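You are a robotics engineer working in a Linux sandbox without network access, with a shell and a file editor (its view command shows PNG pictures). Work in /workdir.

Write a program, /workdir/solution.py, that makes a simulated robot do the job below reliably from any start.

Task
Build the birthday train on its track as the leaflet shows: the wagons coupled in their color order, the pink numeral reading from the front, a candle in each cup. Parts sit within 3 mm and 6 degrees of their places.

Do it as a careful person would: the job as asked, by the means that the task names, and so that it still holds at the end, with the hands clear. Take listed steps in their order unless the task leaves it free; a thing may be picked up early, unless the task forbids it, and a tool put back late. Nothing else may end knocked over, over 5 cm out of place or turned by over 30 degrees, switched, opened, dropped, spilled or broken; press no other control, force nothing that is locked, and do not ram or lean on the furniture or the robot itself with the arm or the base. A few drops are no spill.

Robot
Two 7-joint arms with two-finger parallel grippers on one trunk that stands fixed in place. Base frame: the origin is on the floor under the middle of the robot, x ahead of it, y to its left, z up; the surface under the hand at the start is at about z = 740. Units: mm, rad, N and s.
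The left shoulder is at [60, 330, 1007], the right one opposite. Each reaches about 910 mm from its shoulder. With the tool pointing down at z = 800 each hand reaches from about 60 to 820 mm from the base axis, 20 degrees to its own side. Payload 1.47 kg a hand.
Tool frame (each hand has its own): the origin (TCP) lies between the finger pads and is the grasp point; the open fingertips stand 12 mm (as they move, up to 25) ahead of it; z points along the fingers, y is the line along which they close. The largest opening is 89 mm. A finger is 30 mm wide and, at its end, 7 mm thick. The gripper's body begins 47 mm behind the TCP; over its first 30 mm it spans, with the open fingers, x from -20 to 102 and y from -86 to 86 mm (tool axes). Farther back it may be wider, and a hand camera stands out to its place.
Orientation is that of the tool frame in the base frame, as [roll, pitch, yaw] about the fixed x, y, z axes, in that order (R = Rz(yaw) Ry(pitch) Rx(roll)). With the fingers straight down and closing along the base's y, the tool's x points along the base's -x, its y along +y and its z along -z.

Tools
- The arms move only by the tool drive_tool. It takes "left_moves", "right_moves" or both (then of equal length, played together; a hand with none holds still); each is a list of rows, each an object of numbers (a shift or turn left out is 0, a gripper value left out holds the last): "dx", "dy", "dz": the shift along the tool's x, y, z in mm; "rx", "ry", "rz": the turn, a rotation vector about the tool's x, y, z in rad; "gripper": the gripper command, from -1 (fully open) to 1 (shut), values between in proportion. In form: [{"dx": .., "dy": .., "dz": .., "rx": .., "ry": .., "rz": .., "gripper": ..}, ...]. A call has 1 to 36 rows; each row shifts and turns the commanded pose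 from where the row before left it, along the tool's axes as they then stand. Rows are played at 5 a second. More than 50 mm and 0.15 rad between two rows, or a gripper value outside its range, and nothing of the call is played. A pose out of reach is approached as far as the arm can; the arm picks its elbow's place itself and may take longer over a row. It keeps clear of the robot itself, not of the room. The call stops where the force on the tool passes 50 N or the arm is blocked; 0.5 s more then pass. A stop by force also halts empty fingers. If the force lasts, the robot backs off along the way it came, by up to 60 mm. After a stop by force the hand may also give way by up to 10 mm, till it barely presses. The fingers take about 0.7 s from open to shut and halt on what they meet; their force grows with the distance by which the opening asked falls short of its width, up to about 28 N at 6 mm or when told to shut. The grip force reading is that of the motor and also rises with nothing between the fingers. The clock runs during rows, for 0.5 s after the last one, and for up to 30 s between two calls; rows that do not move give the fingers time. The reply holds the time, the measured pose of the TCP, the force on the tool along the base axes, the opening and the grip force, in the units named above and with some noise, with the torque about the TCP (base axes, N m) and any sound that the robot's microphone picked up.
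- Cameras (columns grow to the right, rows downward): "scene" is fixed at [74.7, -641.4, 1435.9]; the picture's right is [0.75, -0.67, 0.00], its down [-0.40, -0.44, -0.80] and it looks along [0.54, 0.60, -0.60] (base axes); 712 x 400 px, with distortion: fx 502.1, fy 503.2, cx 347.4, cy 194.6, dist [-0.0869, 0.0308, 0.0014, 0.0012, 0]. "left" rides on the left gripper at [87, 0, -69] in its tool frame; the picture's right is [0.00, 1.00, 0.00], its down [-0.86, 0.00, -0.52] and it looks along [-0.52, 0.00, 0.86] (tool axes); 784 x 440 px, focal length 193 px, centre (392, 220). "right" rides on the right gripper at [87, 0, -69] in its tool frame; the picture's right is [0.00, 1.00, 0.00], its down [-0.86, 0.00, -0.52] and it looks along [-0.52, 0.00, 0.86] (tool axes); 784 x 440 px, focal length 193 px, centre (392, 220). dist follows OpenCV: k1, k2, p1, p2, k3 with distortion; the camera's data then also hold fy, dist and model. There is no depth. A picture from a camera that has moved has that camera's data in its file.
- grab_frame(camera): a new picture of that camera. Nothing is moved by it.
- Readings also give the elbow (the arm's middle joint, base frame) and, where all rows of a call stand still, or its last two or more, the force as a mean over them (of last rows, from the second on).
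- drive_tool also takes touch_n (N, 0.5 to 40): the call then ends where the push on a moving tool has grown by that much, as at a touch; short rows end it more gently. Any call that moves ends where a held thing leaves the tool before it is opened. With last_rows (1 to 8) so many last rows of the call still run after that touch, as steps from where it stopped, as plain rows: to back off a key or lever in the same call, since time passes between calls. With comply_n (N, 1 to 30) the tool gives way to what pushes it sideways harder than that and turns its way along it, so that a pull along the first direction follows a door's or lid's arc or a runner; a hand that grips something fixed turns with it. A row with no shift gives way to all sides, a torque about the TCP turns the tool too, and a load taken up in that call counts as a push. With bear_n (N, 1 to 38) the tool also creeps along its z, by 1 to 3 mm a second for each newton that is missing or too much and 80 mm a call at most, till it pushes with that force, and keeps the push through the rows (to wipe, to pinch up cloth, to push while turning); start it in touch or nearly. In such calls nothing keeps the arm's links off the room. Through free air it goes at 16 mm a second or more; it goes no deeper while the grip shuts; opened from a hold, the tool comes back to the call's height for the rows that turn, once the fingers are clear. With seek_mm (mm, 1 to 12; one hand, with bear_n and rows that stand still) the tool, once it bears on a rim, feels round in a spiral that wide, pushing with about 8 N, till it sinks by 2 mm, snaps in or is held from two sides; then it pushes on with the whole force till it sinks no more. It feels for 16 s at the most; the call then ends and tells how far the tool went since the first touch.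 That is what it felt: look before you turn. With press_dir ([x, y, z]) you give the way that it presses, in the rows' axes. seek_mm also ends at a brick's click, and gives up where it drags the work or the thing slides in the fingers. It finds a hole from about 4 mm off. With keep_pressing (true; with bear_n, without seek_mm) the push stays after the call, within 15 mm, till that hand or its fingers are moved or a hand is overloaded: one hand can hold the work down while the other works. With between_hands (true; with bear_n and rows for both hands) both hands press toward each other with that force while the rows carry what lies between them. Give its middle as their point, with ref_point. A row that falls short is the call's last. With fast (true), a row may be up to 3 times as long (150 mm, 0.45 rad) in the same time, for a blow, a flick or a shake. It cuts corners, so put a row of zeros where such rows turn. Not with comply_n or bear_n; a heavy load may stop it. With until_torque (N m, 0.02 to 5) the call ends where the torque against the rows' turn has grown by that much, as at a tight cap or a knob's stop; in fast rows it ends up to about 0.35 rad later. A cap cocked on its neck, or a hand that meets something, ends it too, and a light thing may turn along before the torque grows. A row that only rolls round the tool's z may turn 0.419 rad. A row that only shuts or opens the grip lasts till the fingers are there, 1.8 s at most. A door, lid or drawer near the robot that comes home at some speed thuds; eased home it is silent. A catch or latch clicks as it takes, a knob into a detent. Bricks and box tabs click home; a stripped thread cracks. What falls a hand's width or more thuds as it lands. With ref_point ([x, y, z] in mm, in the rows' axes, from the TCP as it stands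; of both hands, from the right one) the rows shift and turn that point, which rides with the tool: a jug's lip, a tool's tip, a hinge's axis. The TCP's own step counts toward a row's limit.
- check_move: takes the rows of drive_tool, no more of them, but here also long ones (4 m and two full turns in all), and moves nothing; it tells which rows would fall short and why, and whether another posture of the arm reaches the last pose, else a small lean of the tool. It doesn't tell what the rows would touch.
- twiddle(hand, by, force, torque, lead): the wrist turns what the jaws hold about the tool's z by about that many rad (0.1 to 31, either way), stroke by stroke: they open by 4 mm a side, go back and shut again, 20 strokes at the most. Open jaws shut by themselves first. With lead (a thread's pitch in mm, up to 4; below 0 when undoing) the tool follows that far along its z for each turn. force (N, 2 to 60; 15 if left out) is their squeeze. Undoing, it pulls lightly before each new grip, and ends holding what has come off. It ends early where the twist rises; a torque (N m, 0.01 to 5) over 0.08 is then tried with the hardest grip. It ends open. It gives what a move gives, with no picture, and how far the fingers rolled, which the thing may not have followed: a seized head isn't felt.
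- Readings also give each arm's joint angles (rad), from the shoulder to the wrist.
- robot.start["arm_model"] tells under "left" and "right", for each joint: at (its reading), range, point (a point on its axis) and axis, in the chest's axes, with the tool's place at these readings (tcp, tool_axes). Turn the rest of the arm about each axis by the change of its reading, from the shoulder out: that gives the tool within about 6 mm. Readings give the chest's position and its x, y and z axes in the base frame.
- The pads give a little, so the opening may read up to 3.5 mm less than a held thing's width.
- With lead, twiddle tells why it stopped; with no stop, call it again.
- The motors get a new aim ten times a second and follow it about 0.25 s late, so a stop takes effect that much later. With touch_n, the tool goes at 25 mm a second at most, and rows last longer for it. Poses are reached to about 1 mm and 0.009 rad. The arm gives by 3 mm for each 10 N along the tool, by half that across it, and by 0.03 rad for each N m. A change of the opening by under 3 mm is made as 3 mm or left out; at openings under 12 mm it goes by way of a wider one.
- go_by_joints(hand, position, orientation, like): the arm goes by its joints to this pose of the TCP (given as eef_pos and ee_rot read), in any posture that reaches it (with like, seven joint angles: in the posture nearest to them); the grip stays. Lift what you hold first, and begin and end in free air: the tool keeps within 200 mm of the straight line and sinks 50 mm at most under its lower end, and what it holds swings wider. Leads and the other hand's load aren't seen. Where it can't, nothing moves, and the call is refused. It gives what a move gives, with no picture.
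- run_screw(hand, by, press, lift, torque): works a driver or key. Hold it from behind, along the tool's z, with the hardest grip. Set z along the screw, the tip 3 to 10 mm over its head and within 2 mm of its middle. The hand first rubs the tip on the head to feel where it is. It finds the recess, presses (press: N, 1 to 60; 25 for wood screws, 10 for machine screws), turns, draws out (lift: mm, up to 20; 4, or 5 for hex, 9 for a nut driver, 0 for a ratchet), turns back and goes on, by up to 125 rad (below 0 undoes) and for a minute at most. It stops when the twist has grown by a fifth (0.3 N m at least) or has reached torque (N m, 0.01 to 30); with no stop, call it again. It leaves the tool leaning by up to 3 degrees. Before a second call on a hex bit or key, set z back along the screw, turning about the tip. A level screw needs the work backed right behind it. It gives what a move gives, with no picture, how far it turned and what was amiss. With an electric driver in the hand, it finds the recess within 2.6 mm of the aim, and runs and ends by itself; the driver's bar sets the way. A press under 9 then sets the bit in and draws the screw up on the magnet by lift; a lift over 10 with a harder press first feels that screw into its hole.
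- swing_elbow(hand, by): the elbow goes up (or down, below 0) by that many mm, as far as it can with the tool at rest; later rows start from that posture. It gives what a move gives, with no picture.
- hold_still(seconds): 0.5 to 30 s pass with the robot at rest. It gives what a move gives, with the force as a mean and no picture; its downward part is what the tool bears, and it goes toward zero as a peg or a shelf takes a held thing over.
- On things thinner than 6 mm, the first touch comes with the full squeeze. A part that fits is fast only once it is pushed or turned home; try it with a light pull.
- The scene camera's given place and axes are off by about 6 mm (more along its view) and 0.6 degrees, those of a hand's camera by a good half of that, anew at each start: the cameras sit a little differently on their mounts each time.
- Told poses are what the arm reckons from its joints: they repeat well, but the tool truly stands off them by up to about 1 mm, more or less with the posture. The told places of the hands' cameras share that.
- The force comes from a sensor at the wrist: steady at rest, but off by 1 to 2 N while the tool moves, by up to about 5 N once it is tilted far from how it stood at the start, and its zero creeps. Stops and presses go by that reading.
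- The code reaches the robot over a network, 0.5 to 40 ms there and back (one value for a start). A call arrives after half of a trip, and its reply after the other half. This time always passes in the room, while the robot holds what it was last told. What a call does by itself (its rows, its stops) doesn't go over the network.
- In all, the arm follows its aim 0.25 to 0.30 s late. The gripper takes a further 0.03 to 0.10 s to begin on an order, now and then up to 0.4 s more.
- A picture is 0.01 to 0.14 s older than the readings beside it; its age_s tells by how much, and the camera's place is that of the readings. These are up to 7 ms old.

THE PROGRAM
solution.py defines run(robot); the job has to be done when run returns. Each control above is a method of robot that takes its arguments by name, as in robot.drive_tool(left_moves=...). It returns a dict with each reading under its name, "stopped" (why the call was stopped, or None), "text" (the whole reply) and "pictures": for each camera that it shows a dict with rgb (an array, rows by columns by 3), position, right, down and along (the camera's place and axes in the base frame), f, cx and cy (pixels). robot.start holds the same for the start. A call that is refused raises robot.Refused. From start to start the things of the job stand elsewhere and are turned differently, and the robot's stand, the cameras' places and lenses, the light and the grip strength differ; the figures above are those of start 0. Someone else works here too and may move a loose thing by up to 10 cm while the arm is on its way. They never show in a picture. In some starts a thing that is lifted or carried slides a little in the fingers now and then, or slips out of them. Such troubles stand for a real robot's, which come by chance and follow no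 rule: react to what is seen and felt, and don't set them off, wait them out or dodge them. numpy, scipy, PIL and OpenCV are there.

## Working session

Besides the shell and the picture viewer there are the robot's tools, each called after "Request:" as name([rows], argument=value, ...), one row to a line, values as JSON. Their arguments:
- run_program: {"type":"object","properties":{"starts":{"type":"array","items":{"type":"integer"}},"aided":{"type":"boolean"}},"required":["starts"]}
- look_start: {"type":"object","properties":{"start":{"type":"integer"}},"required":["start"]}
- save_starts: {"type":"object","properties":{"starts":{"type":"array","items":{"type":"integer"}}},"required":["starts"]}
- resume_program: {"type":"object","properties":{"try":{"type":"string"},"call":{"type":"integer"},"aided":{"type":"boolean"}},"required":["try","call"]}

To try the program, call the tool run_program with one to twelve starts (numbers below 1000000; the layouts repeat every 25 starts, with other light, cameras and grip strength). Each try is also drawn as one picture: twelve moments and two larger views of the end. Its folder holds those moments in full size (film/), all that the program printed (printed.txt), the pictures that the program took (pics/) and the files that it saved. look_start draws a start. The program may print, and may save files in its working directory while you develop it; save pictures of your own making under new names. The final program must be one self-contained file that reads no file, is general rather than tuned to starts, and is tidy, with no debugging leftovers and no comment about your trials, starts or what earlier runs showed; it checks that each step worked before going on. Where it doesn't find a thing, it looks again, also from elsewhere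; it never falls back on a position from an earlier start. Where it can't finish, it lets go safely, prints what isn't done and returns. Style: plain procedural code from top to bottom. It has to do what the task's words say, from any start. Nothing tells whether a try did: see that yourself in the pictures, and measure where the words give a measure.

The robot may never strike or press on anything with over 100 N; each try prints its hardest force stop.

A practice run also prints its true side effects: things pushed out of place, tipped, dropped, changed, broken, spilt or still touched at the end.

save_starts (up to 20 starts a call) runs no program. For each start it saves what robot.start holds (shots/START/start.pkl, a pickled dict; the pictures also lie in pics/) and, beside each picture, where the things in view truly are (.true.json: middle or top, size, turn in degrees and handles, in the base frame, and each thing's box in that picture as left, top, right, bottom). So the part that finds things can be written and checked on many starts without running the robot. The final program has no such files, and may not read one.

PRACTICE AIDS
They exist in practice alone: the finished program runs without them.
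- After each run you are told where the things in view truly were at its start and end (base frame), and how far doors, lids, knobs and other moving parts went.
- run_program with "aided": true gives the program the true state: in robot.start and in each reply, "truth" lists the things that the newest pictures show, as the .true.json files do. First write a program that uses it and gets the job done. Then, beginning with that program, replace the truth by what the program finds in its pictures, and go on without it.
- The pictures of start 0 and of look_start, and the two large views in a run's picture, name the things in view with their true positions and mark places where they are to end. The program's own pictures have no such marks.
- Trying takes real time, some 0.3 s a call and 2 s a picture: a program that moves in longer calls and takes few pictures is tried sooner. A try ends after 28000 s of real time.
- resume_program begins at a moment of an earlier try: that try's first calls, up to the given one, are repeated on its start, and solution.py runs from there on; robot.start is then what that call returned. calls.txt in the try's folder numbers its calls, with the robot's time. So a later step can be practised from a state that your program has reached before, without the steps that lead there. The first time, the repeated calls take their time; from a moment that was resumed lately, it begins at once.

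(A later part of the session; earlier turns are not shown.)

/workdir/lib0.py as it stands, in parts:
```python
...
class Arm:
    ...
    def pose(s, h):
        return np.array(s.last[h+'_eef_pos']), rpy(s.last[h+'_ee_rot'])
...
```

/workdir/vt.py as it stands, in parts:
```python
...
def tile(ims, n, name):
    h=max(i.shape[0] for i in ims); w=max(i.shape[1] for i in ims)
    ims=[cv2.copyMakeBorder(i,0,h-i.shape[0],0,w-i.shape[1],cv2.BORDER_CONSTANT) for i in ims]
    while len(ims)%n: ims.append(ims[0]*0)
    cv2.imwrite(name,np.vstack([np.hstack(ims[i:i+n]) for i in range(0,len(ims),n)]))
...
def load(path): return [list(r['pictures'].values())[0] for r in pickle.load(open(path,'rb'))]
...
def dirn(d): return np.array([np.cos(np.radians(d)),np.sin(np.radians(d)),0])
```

View /workdir/view/a.png

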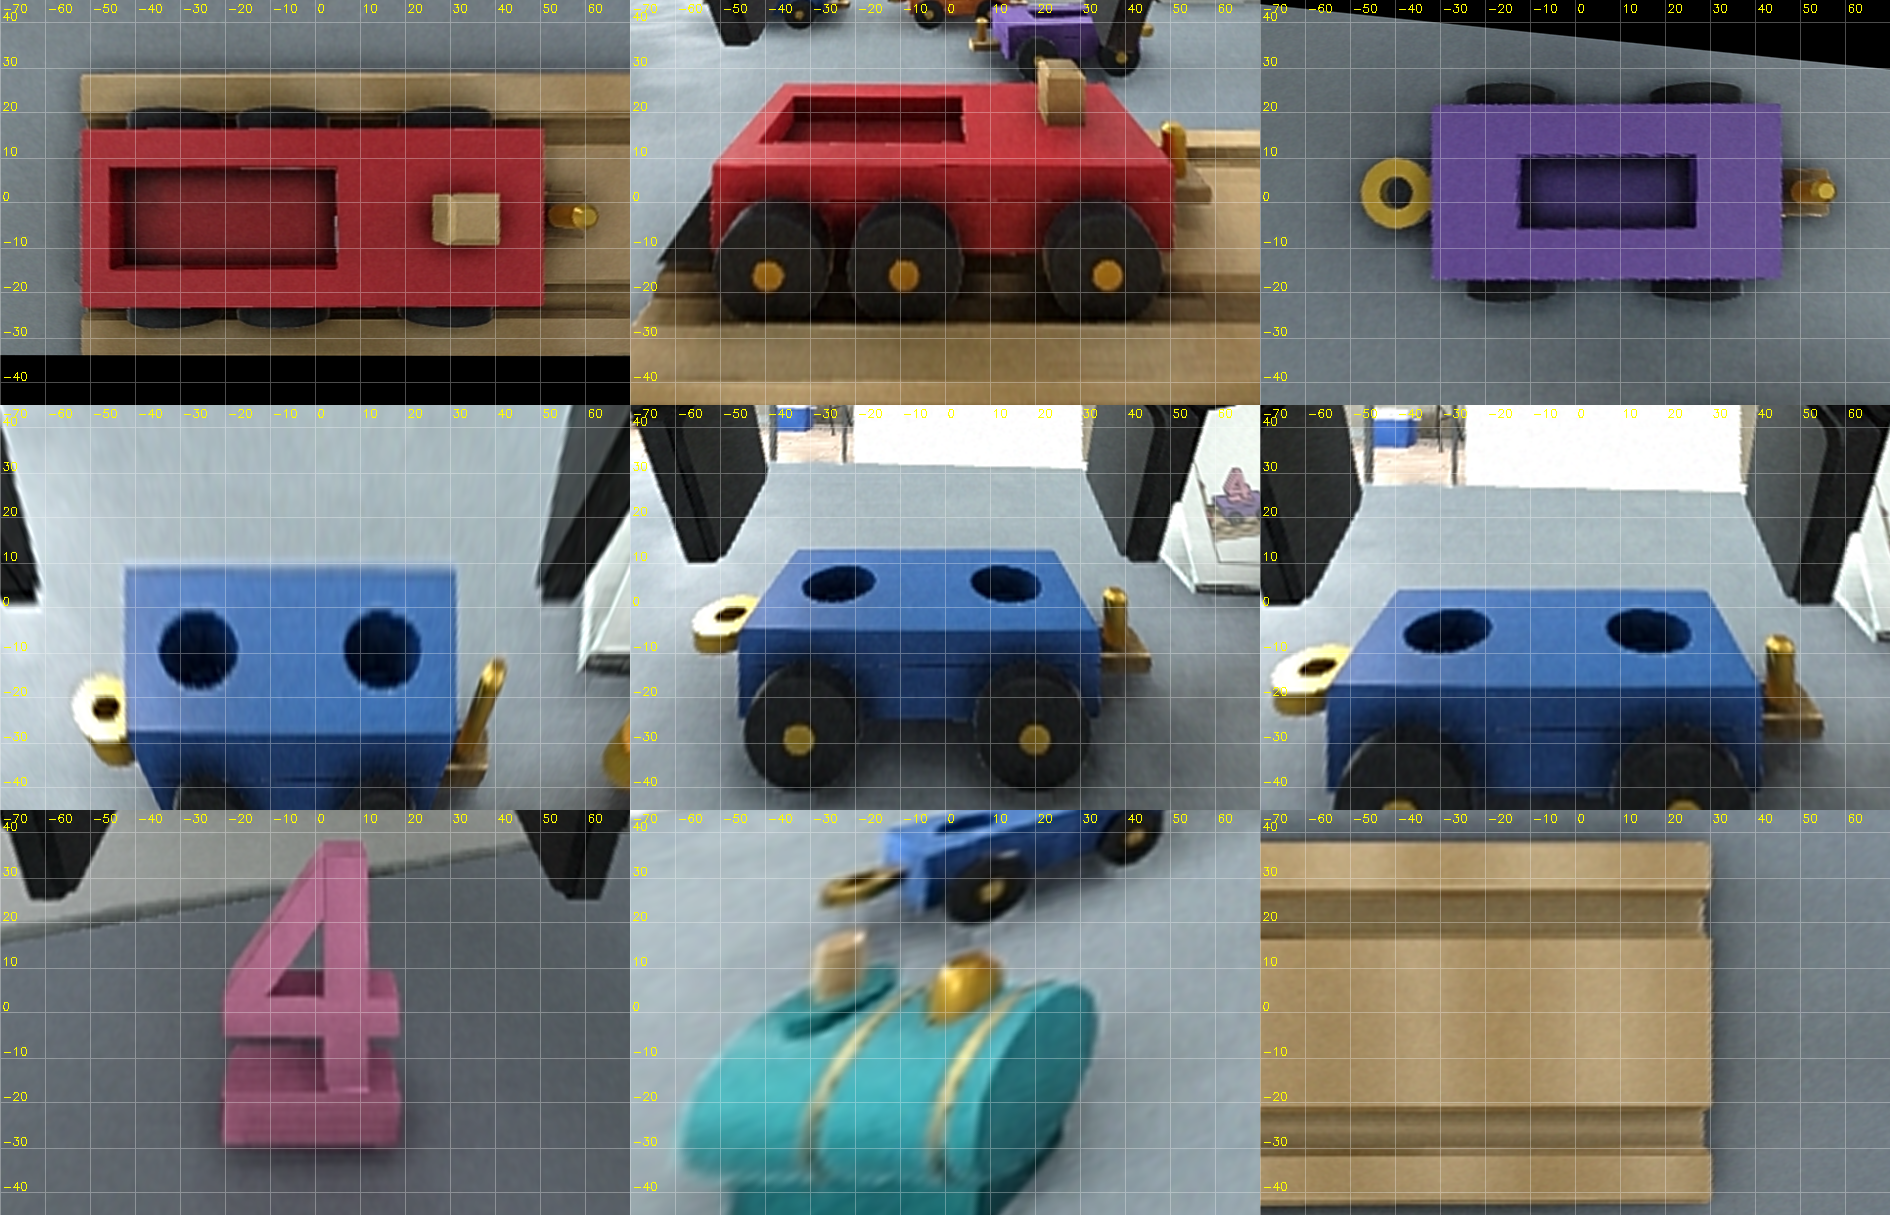

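```bash
cd /workdir; cat > geo.py <<'EOF'
import numpy as np, cv2, pickle
from scipy.spatial.transform import Rotation as Rot
from scipy.optimize import least_squares
from scipy.ndimage import gaussian_filter1d
def rect(x0,x1,w,z): return np.array([[x0,-w/2,z],[x1,-w/2,z],[x1,w/2,z],[x0,w/2,z]],float)
def circ(x,d,z,n=32,y=0):
    a=np.arange(n)*2*np.pi/n
    return np.stack([x+d/2*np.cos(a),y+d/2*np.sin(a),np.full(n,float(z))],1)
def box(x0,x1,w,z0,z1,y=0): return ('solid',rect(x0,x1,w,z0)+[0,y,0],rect(x0,x1,w,z1)+[0,y,0])
def cone(x,d0,d1,z0,z1,n=32): return ('solid',circ(x,d0,z0,n),circ(x,d1,z1,n))
def xcyl(x0,x1,d,z,n=48): return ('solid',circ(0,d,x0,n)[:,[2,0,1]]+[0,0,z],circ(0,d,x1,n)[:,[2,0,1]]+[0,0,z])
def ycyl(x,y0,y1,d,z,n=32): return ('solid',circ(0,d,y0,n)[:,[1,2,0]]+[x,0,z],circ(0,d,y1,n)[:,[1,2,0]]+[x,0,z])
def slab(poly,t):
    p=np.array(poly,float); f=lambda y: np.stack([p[:,0],np.full(len(p),y),p[:,1]],1)
    return ('solid',f(-t/2),f(t/2))
def mark(ring,normal=(0,0,1)): return ('mark',ring,np.array(normal,float))
def block(p): return ('block',)+p[1:]
def build(pieces):
    E=[];planes=[]
    for k,(kind,A,B) in enumerate(pieces):
        if kind=='mark':
            for i in range(len(A)): E.append((A[i],A[(i+1)%len(A)],B,B,1,k))
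            continue
        c=np.vstack([A,B]).mean(0); n=len(A)
        def nrm(P):
            m=P.mean(0); v=np.cross(P-m,np.roll(P,-1,0)-m).sum(0); v/=np.linalg.norm(v)
            if v@(m-c)<0: v=-v
            return np.r_[v,v@m]
        fa,fb=nrm(A),nrm(B)
        fs=[nrm(np.array([A[i],A[(i+1)%n],B[(i+1)%n],B[i]])) for i in range(n)]
        planes.append(np.array([fa,fb]+fs))
        if kind=='block': continue
        for i in range(n):
            j=(i+1)%n
            for a,b,f,g in ((A[i],A[j],fa,fs[i]),(B[i],B[j],fb,fs[i]),(A[i],B[i],fs[i],fs[i-1])):
                E.append((a,b,f[:3],g[:3],f[:3]@g[:3]<0.8,k))
    m=dict(zip(['a','b','n1','n2','sharp','piece'],[np.array(x) for x in zip(*E)]))
    m['planes']=planes
    return m
def verts(pieces):
    a=[];b=[]
    for kind,A,B in pieces:
        if kind=='mark': a.append(A); b.append(np.roll(A,-1,0))
        elif kind=='solid':
            a.append(np.stack([A,B,A],1).reshape(-1,3)); b.append(np.stack([np.roll(A,-1,0),np.roll(B,-1,0),B],1).reshape(-1,3))
    return np.vstack(a),np.vstack(b)
def hidden(planes,P,eye):
    d=eye-P; d/=np.linalg.norm(d,axis=1)[:,None]; out=np.zeros(len(P),bool)
    for pl in planes:
        den=d@pl[:,:3].T; num=pl[:,3]-0.05-P@pl[:,:3].T
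        with np.errstate(all='ignore'): t=num/den
        lo=np.where(den<0,t,0).max(1); hi=np.where(den>=0,t,1e9).min(1)
        out|=hi>np.maximum(lo,0)+0.02
    return out
def samples(m,eye,step):
    mid=(m['a']+m['b'])/2; v=eye-mid; v/=np.linalg.norm(v,axis=1)[:,None]
    f1=(v*m['n1']).sum(1); f2=(v*m['n2']).sum(1)
    ok=((f1>0)!=(f2>0))|((f1>0.12)&(f2>0.12)&(m['sharp']>0))
    e=np.nonzero(ok)[0]; L=np.linalg.norm(m['b'][e]-m['a'][e],axis=1)
    k=np.maximum(1,np.round(L/step)).astype(int)
    ei=np.repeat(e,k); t=np.concatenate([(np.arange(i)+.5)/i for i in k])
    P=m['a'][ei]+t[:,None]*(m['b'][ei]-m['a'][ei])
    vis=~hidden(m['planes'],P,eye)
    return ei[vis],t[vis]
def camera(p,cal):
    C=np.stack([p['right'],p['down'],p['along']],1)
    return dict(pos=p['position']+C@cal[:3],R=C@Rot.from_rotvec(cal[3:6]/100).as_matrix(),f=p['f']+cal[6],c=np.array([p['cx']-.5+cal[7],p['cy']-.5+cal[8]]),k=cal[9]/100)
def project(c,X):
    q=(X-c['pos'])@c['R']; u=q[:,:2]/q[:,2:]
    return c['c']+c['f']*u*(1+c['k']*(u*u).sum(1,keepdims=True))
def pose_of(v): return Rot.from_euler('xyz',v[3:6],degrees=True).as_matrix(),np.array(v[:3])
def measure(img,u,n,r,thr=6):
    s=np.arange(-r-2,r+2.01,.25); t=np.stack([-n[:,1],n[:,0]],1); prof=0
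    for o in (-1,0,1):
        q=(u[:,None]+s[None,:,None]*n[:,None]+o*t[:,None]).astype(np.float32)
        prof=prof+cv2.remap(img,q[...,0],q[...,1],cv2.INTER_CUBIC)/3
    g=np.linalg.norm(gaussian_filter1d(prof,2.4,axis=1,order=1),axis=2)*4
    pk=(g[:,1:-1]>g[:,:-2])&(g[:,1:-1]>=g[:,2:])&(np.abs(s[1:-1])<=r)
    sc=np.where(pk,np.sqrt(g[:,1:-1])*np.exp(-.5*(s[1:-1]/(.7*r))**2),0); i=sc.argmax(1)+1; k=np.arange(len(u))
    a,b,c=g[k,i-1],g[k,i],g[k,i+1]
    off=s[i]+.25*.5*(a-c)/np.minimum(a-2*b+c,-1e-6)
    return off,(sc.max(1)>0)&(b>thr),b
def free_px(p,u):
    x,y=np.abs(u[:,0]-392),u[:,1]
    return (x<300)&(y>4)&((y<245)|((x<70)&(y<345)))
def bundle(objs,cal,calfree,radii=(8,5,3,2,1.5),verbose=True,show=None):
    """objs: dict(fn,par(dict),free(list),pose(6),pfree(list idx),pics)"""
    def pack(): return np.array([cal[i] for i in calfree]+[x for o in objs for x in [o['pose'][i] for i in o['pfree']]+[o['par'][k] for k in o['free']]],float)
    def unpack(x):
        x=list(x)
        for i in calfree: cal[i]=x.pop(0)
        for o in objs:
            for i in o['pfree']: o['pose'][i]=x.pop(0)
            for k in o['free']: o['par'][k]=x.pop(0)
    x0=pack()
    for r in radii:
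        obs=[]
        for o in objs:
            m=build(o['fn'](**o['par'])); R,T=pose_of(o['pose']); ob=[]
            for p in o['pics']:
                c=camera(p,cal); ei,t=samples(m,(c['pos']-T)@R,1.5)
                d=m['b'][ei]-m['a'][ei]; P=m['a'][ei]+t[:,None]*d; d=d/np.linalg.norm(d,axis=1)[:,None]
                u=project(c,P@R.T+T); tg=project(c,(P+.1*d)@R.T+T)-u; ln=np.linalg.norm(tg,axis=1); tg/=ln[:,None]
                n=np.stack([-tg[:,1],tg[:,0]],1)
                off,ok,g=measure(p['rgb'].astype(np.float32),u,n,r)
                ok&=free_px(p,u)&(ln>.03)
                ob.append((p,ei[ok],t[ok],(u+off[:,None]*n)[ok],n[ok],np.minimum(1,g[ok]/25),m['piece'][ei[ok]]))
            obs.append(ob)
        def res(x,split=False):
            unpack(x); out=[]
            for o,ob in zip(objs,obs):
                a,b=verts(o['fn'](**o['par'])); R,T=pose_of(o['pose'])
                for p,ei,t,u,n,w,_ in ob:
                    out.append(((project(camera(p,cal),(a[ei]+t[:,None]*(b[ei]-a[ei]))@R.T+T)-u)*n).sum(1)*w)
            return out if split else np.concatenate(out+[(x-x0)*.1])
        s=least_squares(res,pack(),loss='cauchy',f_scale=max(.25,r/6),max_nfev=12,x_scale=1.0); unpack(s.x)
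    rs=res(s.x,True)
    if verbose:
        sd=iter(np.sqrt(np.diag(np.linalg.inv(s.jac.T@s.jac)))*.5)
        print('cal',' '.join(f'{i}:{cal[i]:.2f}±{next(sd):.2f}' for i in calfree))
        for o in objs:
            print(o['fn'].__name__,' '.join(f"p{i}:{o['pose'][i]:.2f}±{next(sd):.2f}" for i in o['pfree']),'|',' '.join(f"{k}={o['par'][k]:.2f}±{next(sd):.2f}" for k in o['free']))
        print('med res',np.round([np.median(np.abs(r)) if len(r) else -1 for r in rs],2))
    return obs
def overlay(o,p,cal,size=380,s=None):
    m=build(o['fn'](**o['par'])); R,T=pose_of(o['pose']); c=camera(p,cal)
    ei,t=samples(m,(c['pos']-T)@R,1.); P=m['a'][ei]+t[:,None]*(m['b'][ei]-m['a'][ei]); u=project(c,P@R.T+T)
    k=(u[:,0]>0)&(u[:,0]<784)&(u[:,1]>0)&(u[:,1]<440); u=u[k]
    ce=(u.max(0)+u.min(0))/2; s=s or size/(np.ptp(u,axis=0).max()+14)
    M=np.array([[-s,0,size/2+s*ce[0]],[0,-s,size/2+s*ce[1]]])
    im=cv2.warpAffine(np.ascontiguousarray(p['rgb'][:,:,::-1]),M,(size,size),flags=cv2.INTER_CUBIC)
    for q in u@M[:,:2].T+M[:,2]: cv2.circle(im,(int(q[0]*16),int(q[1]*16)),10,(0,255,0),-1,cv2.LINE_AA,4)
    return im
EOF
cat > fit1.py <<'EOF'
from geo import *; from vt import tile, load
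P=load('runs/006_start0/log.pkl'); Q=load('runs/005_start0/log.pkl')
def chassis(L,W,H,p0,p1,pw):
    return [block(box(-L/2,L/2,W,H-20,H-.01)),mark(rect(-L/2,L/2,W,H)),mark(rect(p0,p1,pw,H)),block(box(26,40,13,H,H+15))]
def purple(L,W,H,sl,sw): return [mark(rect(-L/2,L/2,W,H)),mark(rect(-sl/2,sl/2,sw,H))]
def blue(L,W,H,s,d): return [mark(rect(-L/2,L/2,W,H)),mark(circ(-s/2,d,H)),mark(circ(s/2,d,H))]
def roof(L,H): return [mark(rect(-L/2,L/2,L,H))]
cal=np.zeros(10); 
R0=np.stack([Q[17]['right'],Q[17]['down'],Q[17]['along']],1)
cal[:3]=np.array([3,1,2])@R0
o=dict(fn=chassis,par=dict(L=104,W=40,H=40,p0=-45,p1=6,pw=22.5),free=['L','W','H','p0','p1','pw'],pose=[528,272,740,0,0,-90],pfree=[0,1,5],pics=Q[17:22]+[P[i] for i in (0,1,2,3,7,8,9,10,11)])
bundle([o],cal,[0,1,2,3,4,5],radii=(10,8,5,3,2,1.5))
bundle([o],cal,[0,1,2,3,4,5,6,9],radii=(2,1.5))
o2=dict(fn=purple,par=dict(L=80,W=40,H=30,sl=41,sw=17),free=['L','W','H','sl','sw'],pose=[669.4,189,740,0,0,96],pfree=[0,1,5],pics=Q[6:8])
o3=dict(fn=blue,par=dict(L=80,W=40,H=30,s=44,d=19),free=['L','W','H','s','d'],pose=[750.6,410,740,0,0,-85],pfree=[0,1,5],pics=Q[9:11]+[P[21]])
bundle([o2,o3],cal,[])
bundle([o,o2,o3],cal,[0,1,2,3,4,5,6,9],radii=(2,1.5))
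bundle([o,o2,o3],cal,[0,1,2,3,4,5,6,7,8,9],radii=(2,1.5))
tile([overlay(x,p,cal,300) for x in (o,o2,o3) for p in x['pics']][1:],6,'view/a.png')
EOF
time python3 fit1.py
```

```text
cal 0:2.83±0.08 1:-1.50±0.14 2:-0.41±0.13 3:-0.34±0.06 4:-0.07±0.04 5:-0.17±0.03
chassis p0:523.59±0.06 p1:275.23±0.06 p5:-89.75±0.03 | L=104.17±0.08 W=40.16±0.03 H=38.34±0.14 p0=-45.79±0.07 p1=5.27±0.06 pw=23.28±0.05
med res [0.41 0.44 0.18 0.21 0.25 0.2  0.19 0.86 0.3  0.4  0.13 0.27 0.33 0.4 ]
cal 0:3.01±0.09 1:-1.87±0.15 2:0.82±0.22 3:-0.43±0.06 4:-0.10±0.04 5:-0.14±0.03 6:-1.87±0.31 9:-0.17±0.04
chassis p0:523.47±0.06 p1:275.44±0.07 p5:-89.78±0.03 | L=104.31±0.08 W=40.08±0.04 H=38.08±0.14 p0=-45.73±0.07 p1=5.30±0.07 pw=23.23±0.05
med res [0.33 0.47 0.16 0.27 0.3  0.21 0.21 0.76 0.27 0.36 0.12 0.32 0.27 0.52]
cal 
purple p0:666.52±0.04 p1:185.21±0.10 p5:96.17±0.10 | L=75.90±0.23 W=39.69±0.08 H=26.84±0.14 sl=44.55±0.32 sw=17.03±0.11
blue p0:744.73±0.09 p1:413.38±0.07 p5:-84.95±0.10 | L=76.81±0.19 W=38.12±0.11 H=32.09±0.17 s=42.14±0.15 d=18.02±0.10
med res [0.15 0.13 0.17 0.19 0.32]
cal 0:3.02±0.09 1:-1.85±0.15 2:0.85±0.22 3:-0.40±0.06 4:-0.09±0.04 5:-0.14±0.03 6:-1.95±0.31 9:-0.17±0.04
chassis p0:523.45±0.06 p1:275.47±0.07 p5:-89.78±0.03 | L=104.34±0.08 W=40.08±0.04 H=38.07±0.14 p0=-45.71±0.07 p1=5.31±0.07 pw=23.22±0.05
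purple p0:666.49±0.07 p1:185.23±0.12 p5:96.17±0.10 | L=75.90±0.22 W=39.70±0.08 H=26.85±0.22 sl=44.56±0.32 sw=17.03±0.11
blue p0:744.71±0.11 p1:413.41±0.09 p5:-84.95±0.10 | L=76.83±0.19 W=38.13±0.11 H=32.06±0.21 s=42.15±0.16 d=18.02±0.10
med res [0.32 0.48 0.16 0.26 0.28 0.21 0.21 0.75 0.27 0.37 0.11 0.31 0.26 0.56
 0.14 0.14 0.17 0.19 0.34]
cal 0:2.94±0.15 1:-1.01±0.17 2:-0.71±0.32 3:-0.99±0.14 4:-0.09±0.05 5:-0.13±0.03 6:-0.23±0.40 7:-0.23±0.19 8:1.91±0.40 9:-0.08±0.05
chassis p0:523.70±0.06 p1:275.56±0.07 p5:-89.77±0.03 | L=104.57±0.07 W=40.03±0.04 H=38.37±0.14 p0=-45.78±0.06 p1=5.29±0.06 pw=23.24±0.05
purple p0:666.74±0.07 p1:185.27±0.12 p5:96.16±0.10 | L=76.07±0.23 W=39.69±0.08 H=27.00±0.23 sl=44.69±0.32 sw=17.04±0.11
blue p0:744.82±0.11 p1:413.47±0.09 p5:-84.98±0.10 | L=76.74±0.19 W=38.00±0.11 H=32.49±0.22 s=42.12±0.15 d=17.98±0.10
med res [0.37 0.47 0.24 0.24 0.23 0.19 0.23 0.59 0.32 0.39 0.13 0.44 0.25 0.32
 0.14 0.14 0.18 0.19 0.33]
real	0m4.882s
user	0m8.602s
sys	0m0.231s
```

View /workdir/view/a.png

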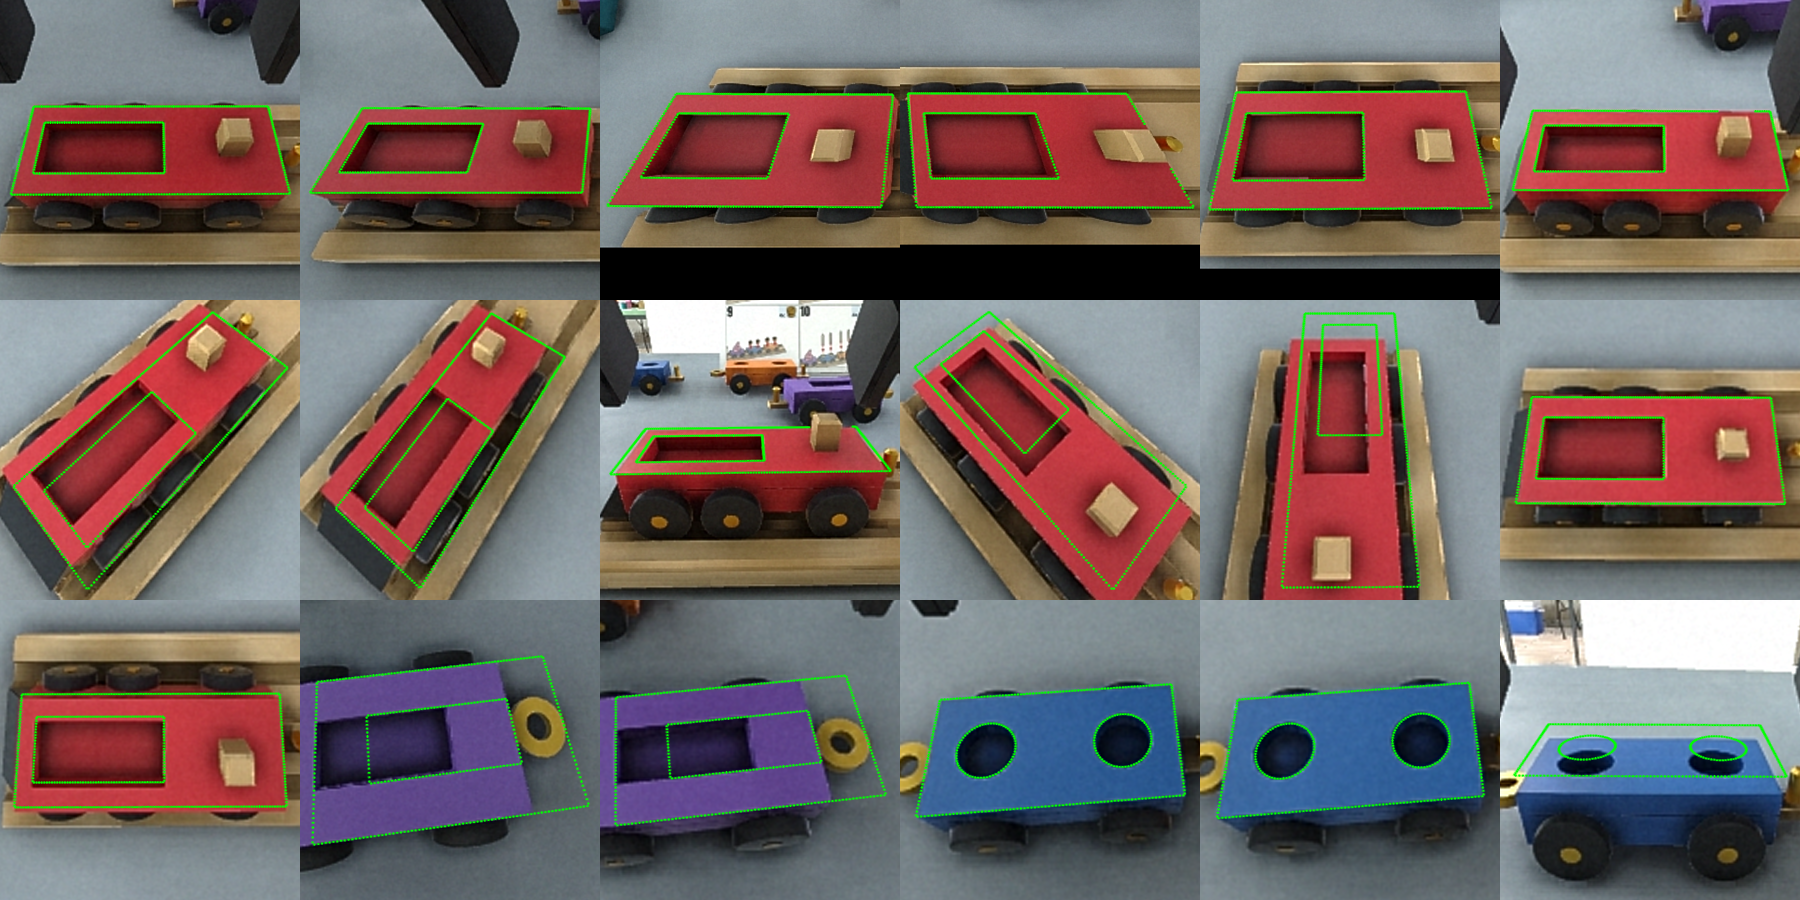

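```bash
cd /workdir; cat > fit1.py <<'EOF'
from geo import *; from vt import tile, load
P=load('runs/006_start0/log.pkl'); Q=load('runs/005_start0/log.pkl')
def chassis(L,W,H,p0,p1,pw):
    return [block(box(-L/2,L/2,W,H-20,H-.01)),mark(rect(-L/2,L/2,W,H)),mark(rect(p0,p1,pw,H)),block(box(26,40,13,H,H+15))]
def purple(L,W,H,sl,sw): return [mark(rect(-L/2,L/2,W,H)),mark(rect(-sl/2,sl/2,sw,H))]
def blue(L,W,H,s,d): return [mark(rect(-L/2,L/2,W,H)),mark(circ(-s/2,d,H)),mark(circ(s/2,d,H))]
cal=np.zeros(10); 
R0=np.stack([Q[17]['right'],Q[17]['down'],Q[17]['along']],1)
cal[:3]=np.array([4,-3,0])@R0
o=dict(fn=chassis,par=dict(L=104,W=40,H=38,p0=-45.7,p1=5.3,pw=23),free=[],pose=[528,270,740,0,0,-90],pfree=[0,1,5],pics=Q[17:22]+[P[i] for i in (0,1,2,3,7,8,9,10,11)])
bundle([o],cal,[0,1,2,3,4,5],radii=(10,8,5,3,2,1.5))
o['free']=['L','W','H','p0','p1','pw']
bundle([o],cal,[0,1,2,3,4,5],radii=(3,2,1.5))
bundle([o],cal,[0,1,2,3,4,5,6,9],radii=(2,1.5))
bundle([o],cal,[0,1,2,3,4,5,6,7,8,9],radii=(2,1.5))
for p in o['pics']:
    x=dict(o,pose=list(o['pose']),pics=[p],free=[],pfree=[0,1,2,5]); bundle([x],cal,[],radii=(3,2,1.5),verbose=False); print(np.round(np.array(x['pose'])-o['pose'],2)[[0,1,2,5]],p['age_s'])
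o2=dict(fn=purple,par=dict(L=80,W=40,H=30,sl=41,sw=17),free=['L','W','H','sl','sw'],pose=[669,192,740,0,0,96],pfree=[0,1,5],pics=Q[6:8])
o3=dict(fn=blue,par=dict(L=80,W=40,H=30,s=44,d=19),free=['L','W','H','s','d'],pose=[751,407,740,0,0,-85],pfree=[0,1,5],pics=Q[9:11]+[P[21]])
bundle([o2,o3],cal,[])
EOF
time python3 fit1.py
```

```text
cal 0:-6.22±0.07 1:1.99±0.08 2:2.34±0.04 3:-0.43±0.06 4:-0.11±0.04 5:-0.13±0.03
chassis p0:528.11±0.02 p1:266.11±0.03 p5:-89.80±0.03 | 
med res [0.51 0.37 0.15 0.27 0.28 0.27 0.3  0.17 0.15 0.36 0.26 0.17 0.42 0.32]
cal 0:-6.17±0.06 1:4.07±0.10 2:-1.07±0.10 3:-0.43±0.05 4:-0.15±0.04 5:-0.17±0.03
chassis p0:528.14±0.03 p1:266.12±0.03 p5:-89.80±0.03 | L=103.87±0.06 W=40.08±0.03 H=41.96±0.10 p0=-45.60±0.05 p1=5.35±0.05 pw=23.16±0.04
med res [0.48 0.4  0.15 0.25 0.24 0.21 0.24 0.18 0.18 0.16 0.23 0.16 0.41 0.28]
cal 0:-6.07±0.06 1:3.86±0.11 2:-0.18±0.15 3:-0.57±0.06 4:-0.22±0.04 5:-0.14±0.03 6:-1.32±0.25 9:-0.22±0.04
chassis p0:528.12±0.03 p1:266.15±0.03 p5:-89.85±0.03 | L=103.86±0.06 W=40.06±0.03 H=41.96±0.10 p0=-45.55±0.05 p1=5.38±0.05 pw=23.16±0.04
med res [0.28 0.38 0.17 0.38 0.21 0.24 0.25 0.17 0.18 0.16 0.22 0.17 0.4  0.28]
cal 0:-6.10±0.11 1:3.84±0.11 2:-0.14±0.18 3:-0.54±0.10 4:-0.22±0.04 5:-0.14±0.03 6:-1.36±0.28 7:-0.05±0.15 8:-0.10±0.27 9:-0.22±0.04
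chassis p0:528.13±0.03 p1:266.14±0.03 p5:-89.85±0.03 | L=103.85±0.06 W=40.06±0.03 H=41.97±0.10 p0=-45.55±0.05 p1=5.37±0.05 pw=23.16±0.04
med res [0.29 0.38 0.16 0.38 0.22 0.24 0.25 0.17 0.18 0.16 0.21 0.17 0.41 0.28]
[-0.13  0.06 -0.28  0.04] 0.032
[ 0.35 -0.02 -0.01  0.05] 0.024
[-0.01  0.26 -0.16 -0.04] 0.045
[ 0.15 -0.22  0.15  0.27] 0.015
[ 0.01 -0.16 -0.13 -0.07] 0.017
[0.05 0.18 0.23 0.06] 0.017
[-0.32  0.05  0.21  0.03] 0.041
[-0.01  0.01  0.04 -0.03] 0.032
[-0.14 -0.04  0.44 -0.02] 0.046
[ 0.17 -0.06 -0.14 -0.1 ] 0.045
[ 0.08 -0.05 -0.02 -0.08] 0.036
[-0.06  0.13 -0.38  0.04] 0.026
[ 0.05 -0.23  1.48  0.09] 0.031
[-0.15  0.2  -0.15  0.07] 0.029
cal 
purple p0:669.33±0.03 p1:193.40±0.04 p5:96.18±0.06 | L=79.38±0.13 W=39.72±0.07 H=30.53±0.11 sl=40.80±0.15 sw=17.02±0.09
blue p0:751.97±0.05 p1:405.53±0.04 p5:-85.00±0.08 | L=80.01±0.11 W=39.97±0.09 H=29.87±0.06 s=44.16±0.11 d=18.84±0.08
med res [0.14 0.14 0.13 0.14 0.14]
real	0m3.004s
user	0m4.854s
sys	0m0.161s
```

```bash
cd /workdir; cat > fit2.py <<'EOF'
from geo import *; from vt import *
P=load('runs/006_start0/log.pkl'); Q=load('runs/005_start0/log.pkl')
cal=np.array([-6.17,4.07,-1.07,-.43,-.15,-.17,0,0,0,0])
def fix(p,cal=cal):
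    c=camera(p,cal); return dict(p,position=c['pos'],right=c['R'][:,0],down=c['R'][:,1],along=c['R'][:,2])
if __name__=='__main__':
  Z=[0,0,1]; ch=np.array([528.1,266.1,740]); bl=np.array([751.8,405.6,740]); bo=np.array([616,468,740])
  up=lambda z: np.array([0,0,z])
  ims=[og(fix(P[7]),ch+up(30),dirn(-90),Z,160,80,5.9),
  og(fix(P[7]),ch+up(30)-26.5*dirn(0),dirn(-90),Z,160,80,5.9),
  og(fix(P[21]),bl+up(20),dirn(-85),Z,160,80,5.9),
  og(fix(P[21]),bl+up(20)-26.5*dirn(5),dirn(-85),Z,160,80,5.9),
  og(fix(Q[11]),bo+up(24),dirn(-146),dirn(-56),160,80,5.9),
  np.hstack([og(fix(P[18]),(481,456,760),dirn(-90),Z,50,80,5.9),og(fix(P[12]),np.array((387,248,760))-18*dirn(19),dirn(-71),Z,60,80,5.9),og(fix(P[20]),bo+up(20)+28*dirn(-146),dirn(-56),Z,50,80,5.9)]),
  ]
  tile(ims,2,'view/a.png')
EOF
time python3 fit2.py
```

```text
real	0m0.770s
user	0m0.809s
sys	0m0.134s
```

View /workdir/view/a.png

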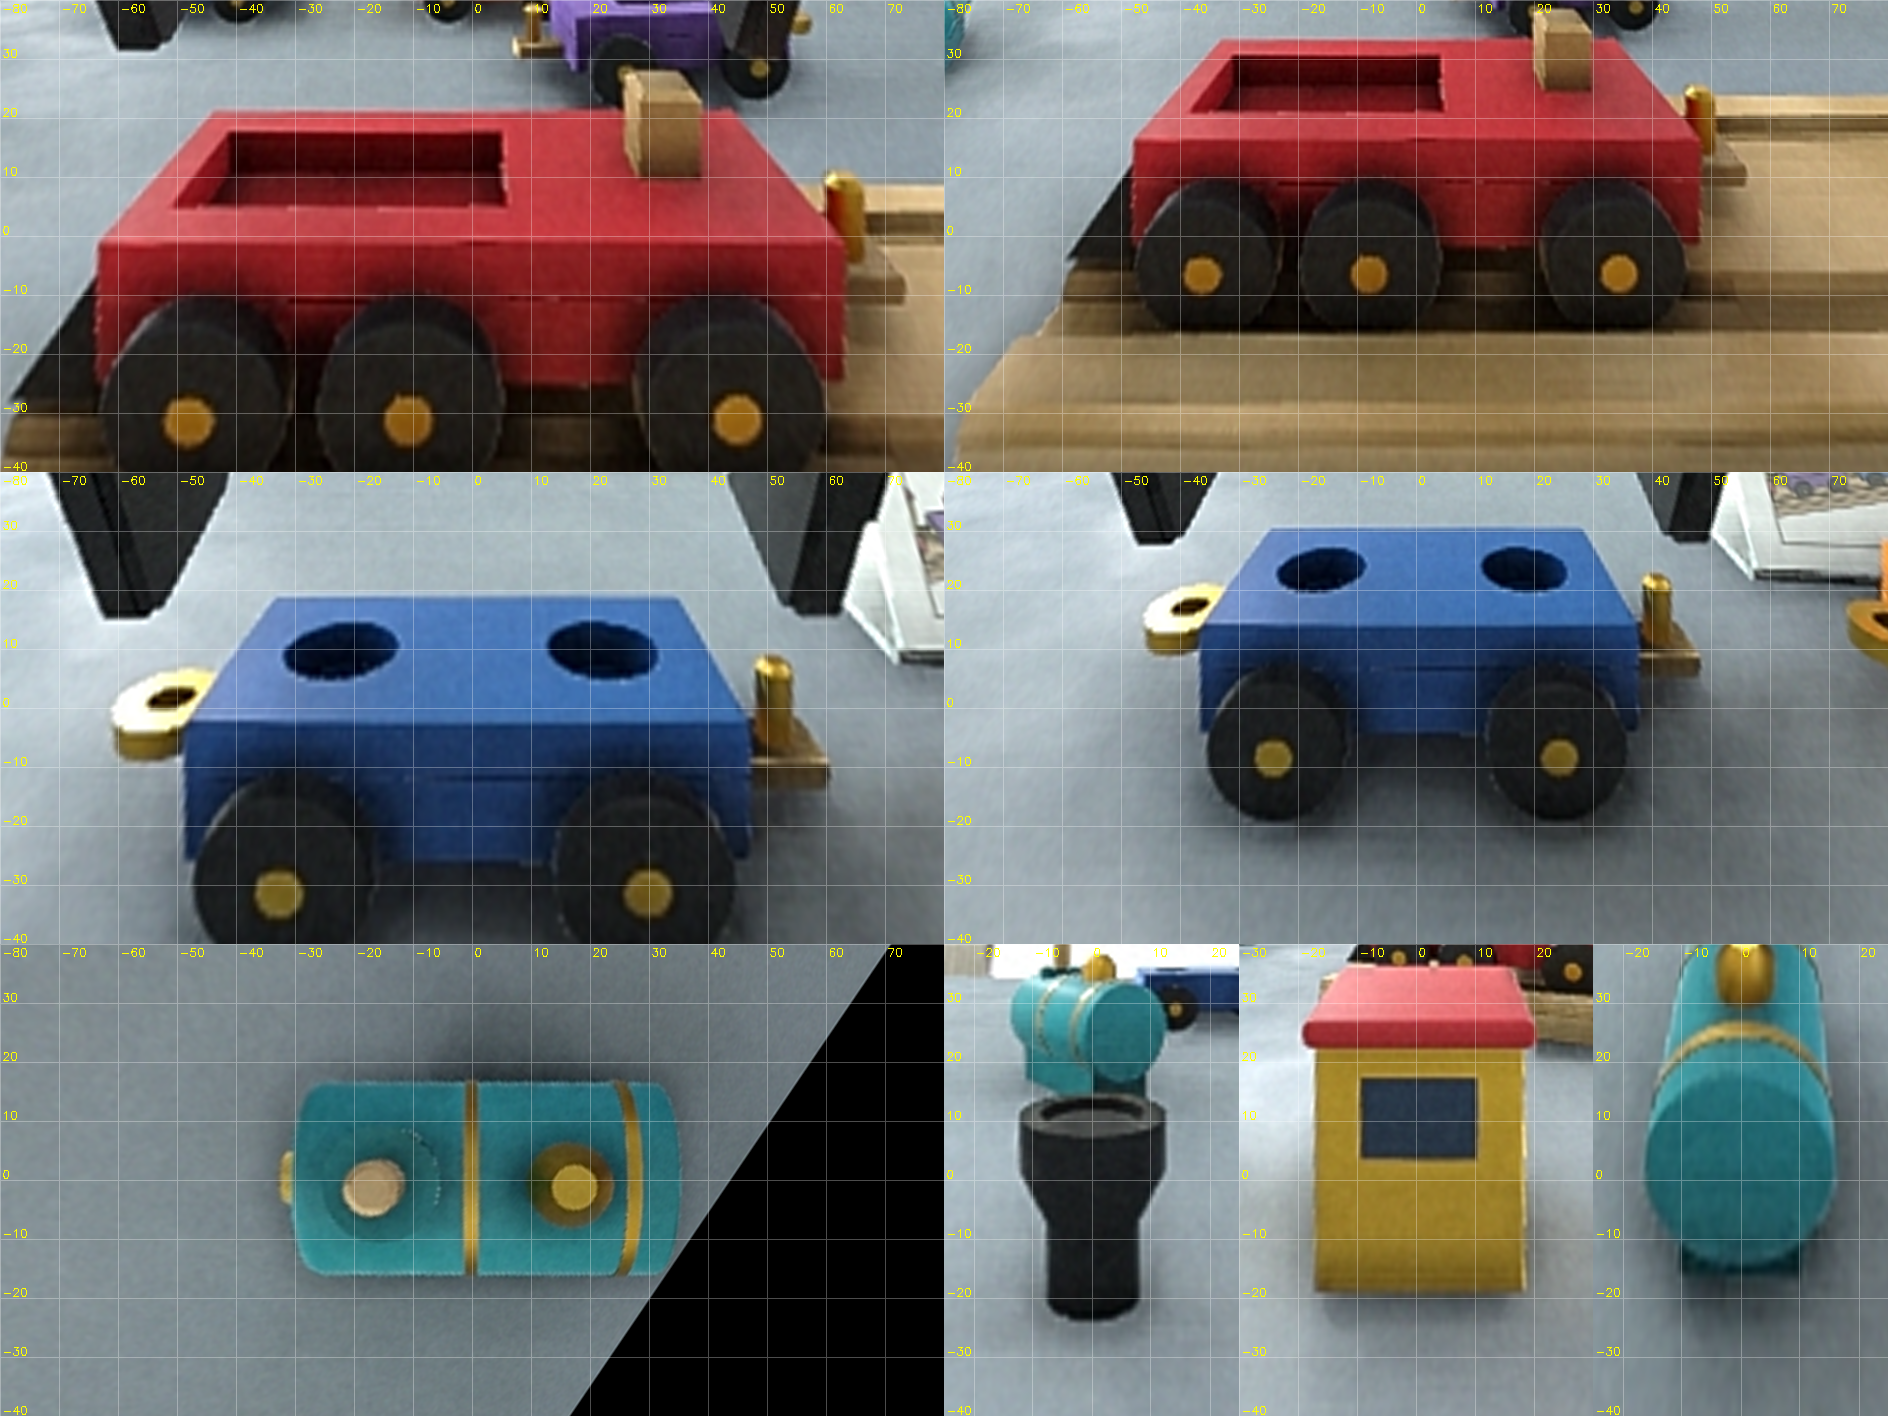

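```bash
cd /workdir; cat > fit3.py <<'EOF'
from fit2 import *
def engine(H,px,pw,pt,ph,nx,nd,nt,tz,tx,tw,wz,wd,w1,w2,w3,wy,bz,th,g0,g1,x0,x1,tW):
    m=[box(-52,52,40,bz,H),mark(rect(-45.5,5.5,23,H)),box(px-pw/2,px+pw/2,pw,H,ph-1.5),('solid',rect(px-pw/2,px+pw/2,pw,ph-1.5),rect(px-pt/2,px+pt/2,pt,ph)),
       cone(nx,nd,nd,tz,nt-1.5),cone(nx,nd,nd-2.5,nt-1.5,nt),box(52,tx,tw,tz-2.5,tz)]
    for x in (w1,w2,w3):
        for s in (-1,1): m.append(ycyl(x,s*20.5,s*wy,wd,wz))
    m+=[box(x0,x1,2*g0,0,th),box(x0,x1,tW/2-g1,0,th,(tW/2+g1)/2),box(x0,x1,tW/2-g1,0,th,-(tW/2+g1)/2),block(box(-64,-52,34,12,26))]
    return m
def wagon(rx,ro,ri,rz,rb,nx,nd,nt,tz,tx,tw,wx,wd,wy,bz):
    m=[box(-40,40,40,bz,30),cone(rx,ro,ro,rb,rz),mark(circ(rx,ri,rz)),cone(nx,nd,nd,tz,nt-1.5),cone(nx,nd,nd-2.5,nt-1.5,nt),box(40,tx,tw,tz-2.5,tz)]
    for x in (-wx,wx):
        for s in (-1,1): m.append(ycyl(x,s*20.5,s*wy,wd,wd/2))
    return m
def boiler(L,d,z,f0,f1,fw,px,pd,pz,sd,sz,dx,dd,dz,b1,b2):
    return [xcyl(-L/2,L/2,d,z),box(f0,f1,fw,0,z-8),cone(px,sd,sd,z+10,sz),cone(px,pd,pd,sz,pz),block(cone(dx,dd,dd*.7,z+14,dz)),cone(dx,dd,dd,z+14,dz-4)]
def stack(d0,d1,z1,z2,z3,di): return [cone(0,d0,d0,0,z1),cone(0,d0,d1,z1,z2),cone(0,d1,d1,z2,z3),mark(circ(0,di,z3))]
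def cab(w,h,rw,rh): return [box(-w/2,w/2,w,0,h),box(-rw/2,rw/2,rw,h+.7,rh-.7)]
def mk(fn,par,pose,pics,pfree=[0,1,5],fixed=()): return dict(fn=fn,par=par,free=[k for k in par if k not in fixed],pose=pose,pfree=pfree,pics=pics)
if __name__=='__main__':
  e=mk(engine,dict(H=42,px=31,pw=12,pt=10,ph=56,nx=62,nd=6,nt=40,tz=26,tx=71,tw=12,wz=22,wd=28,w1=-39,w2=-9,w3=37,wy=26.5,bz=22,th=12,g0=18.5,g1=29,x0=-66,x1=394,tW=80),[528.13,266.12,740,0,0,-89.85],Q[17:23]+[P[i] for i in (0,1,2,3,7,8,9,10,11)],[],fixed=['H'])
  wp=dict(rx=-50,ro=18,ri=8.5,rz=23,rb=19,nx=50,nd=6,nt=28,tz=14.5,tx=59,tw=12,wx=25,wd=24,wy=26.5,bz=10)
  w1=mk(wagon,wp,[751.9,405.6,740,0,0,-85],Q[9:11]+[P[21]]); w2=mk(wagon,wp,[669.3,193.4,740,0,0,96.2],Q[6:8]); w2['free']=[]
  b=mk(boiler,dict(L=60,d=32,z=24,f0=-25,f1=25,fw=22,px=-15,pd=8,pz=53,sd=17,sz=41.5,dx=11,dd=11,dz=49,b1=0,b2=0),[615.4,467.6,740,0,0,-146],Q[11:13]+P[19:21]+[P[18]],fixed=['b1','b2'])
  s=mk(stack,dict(d0=16,d1=25,z1=14,z2=24,z3=31,di=18),[481,456,740,0,0,0],Q[13:15]+[P[18]],[0,1])
  c=mk(cab,dict(w=36,h=42,rw=40,rh=47),[387,248,740,0,0,19],Q[15:17]+P[12:18])
  for o in ([e],[w1,w2],[b],[s],[c]): bundle(o,cal,[],radii=(5,4,3,2,1.5))
  tile([overlay(e,P[7],cal,450,2.2),overlay(e,P[8],cal,450,1.5),overlay(w1,P[21],cal,450),overlay(w2,Q[6],cal,450),overlay(b,P[19],cal,450),overlay(b,Q[12],cal,450),overlay(s,P[18],cal,450),overlay(c,P[13],cal,450)],4,'view/a.png')
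EOF
time python3 fit3.py
```

```text
cal 
engine  | px=31.93±0.03 pw=9.92±0.05 pt=10.18±0.05 ph=55.45±0.09 nx=62.87±0.03 nd=5.93±0.03 nt=40.46±0.05 tz=27.21±0.10 tx=69.42±0.08 tw=12.17±0.09 wz=23.37±0.06 wd=23.90±0.07 w1=-36.13±0.05 w2=-8.09±0.05 w3=34.07±0.05 wy=26.37±0.02 bz=22.52±0.12 th=16.21±0.02 g0=18.18±0.02 g1=29.03±0.01 x0=-64.98±0.04 x1=393.31±0.07 tW=78.96±0.03
med res [0.28 0.34 0.31 0.39 0.29 0.43 0.36 0.29 0.22 0.24 0.21 0.27 0.21 0.51
 0.36]
cal 
wagon p0:751.93±0.03 p1:405.37±0.04 p5:-85.03±0.05 | rx=-51.25±0.09 ro=17.22±0.09 ri=7.75±0.11 rz=21.58±0.15 rb=21.34±0.21 nx=51.03±0.06 nd=5.82±0.06 nt=28.20±0.10 tz=14.63±0.16 tx=57.35±0.15 tw=12.33±0.18 wx=24.10±0.05 wd=23.00±0.08 wy=26.47±0.03 bz=10.45±0.13
wagon p0:669.37±0.02 p1:193.37±0.04 p5:96.27±0.03 | 
med res [0.19 0.19 0.25 0.22 0.26]
cal 
boiler p0:613.78±0.09 p1:466.13±0.06 p5:-146.06±0.09 | L=55.30±0.20 d=32.21±0.09 z=24.79±0.13 f0=-26.55±0.42 f1=22.75±0.16 fw=20.22±0.29 px=-15.95±0.12 pd=7.06±0.08 pz=53.18±0.13 sd=16.84±0.13 sz=43.04±0.12 dx=11.15±0.13 dd=11.57±0.12 dz=50.07±0.21
med res [0.15 0.23 0.2  0.38 0.33]
cal 
stack p0:481.23±0.03 p1:455.92±0.03 | d0=15.37±0.31 d1=24.87±0.06 z1=9.57±0.70 z2=21.94±0.22 z3=31.32±0.07 di=17.80±0.08
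med res [0.04 0.16 0.3 ]
cal 
cab p0:387.54±0.03 p1:247.38±0.03 p5:18.90±0.10 | w=35.38±0.07 h=42.42±0.06 rw=39.87±0.05 rh=45.64±0.07
med res [0.1  0.33 0.57 0.3  0.47 0.35 0.52 0.54]
real	0m12.427s
user	0m21.500s
sys	0m0.190s
```

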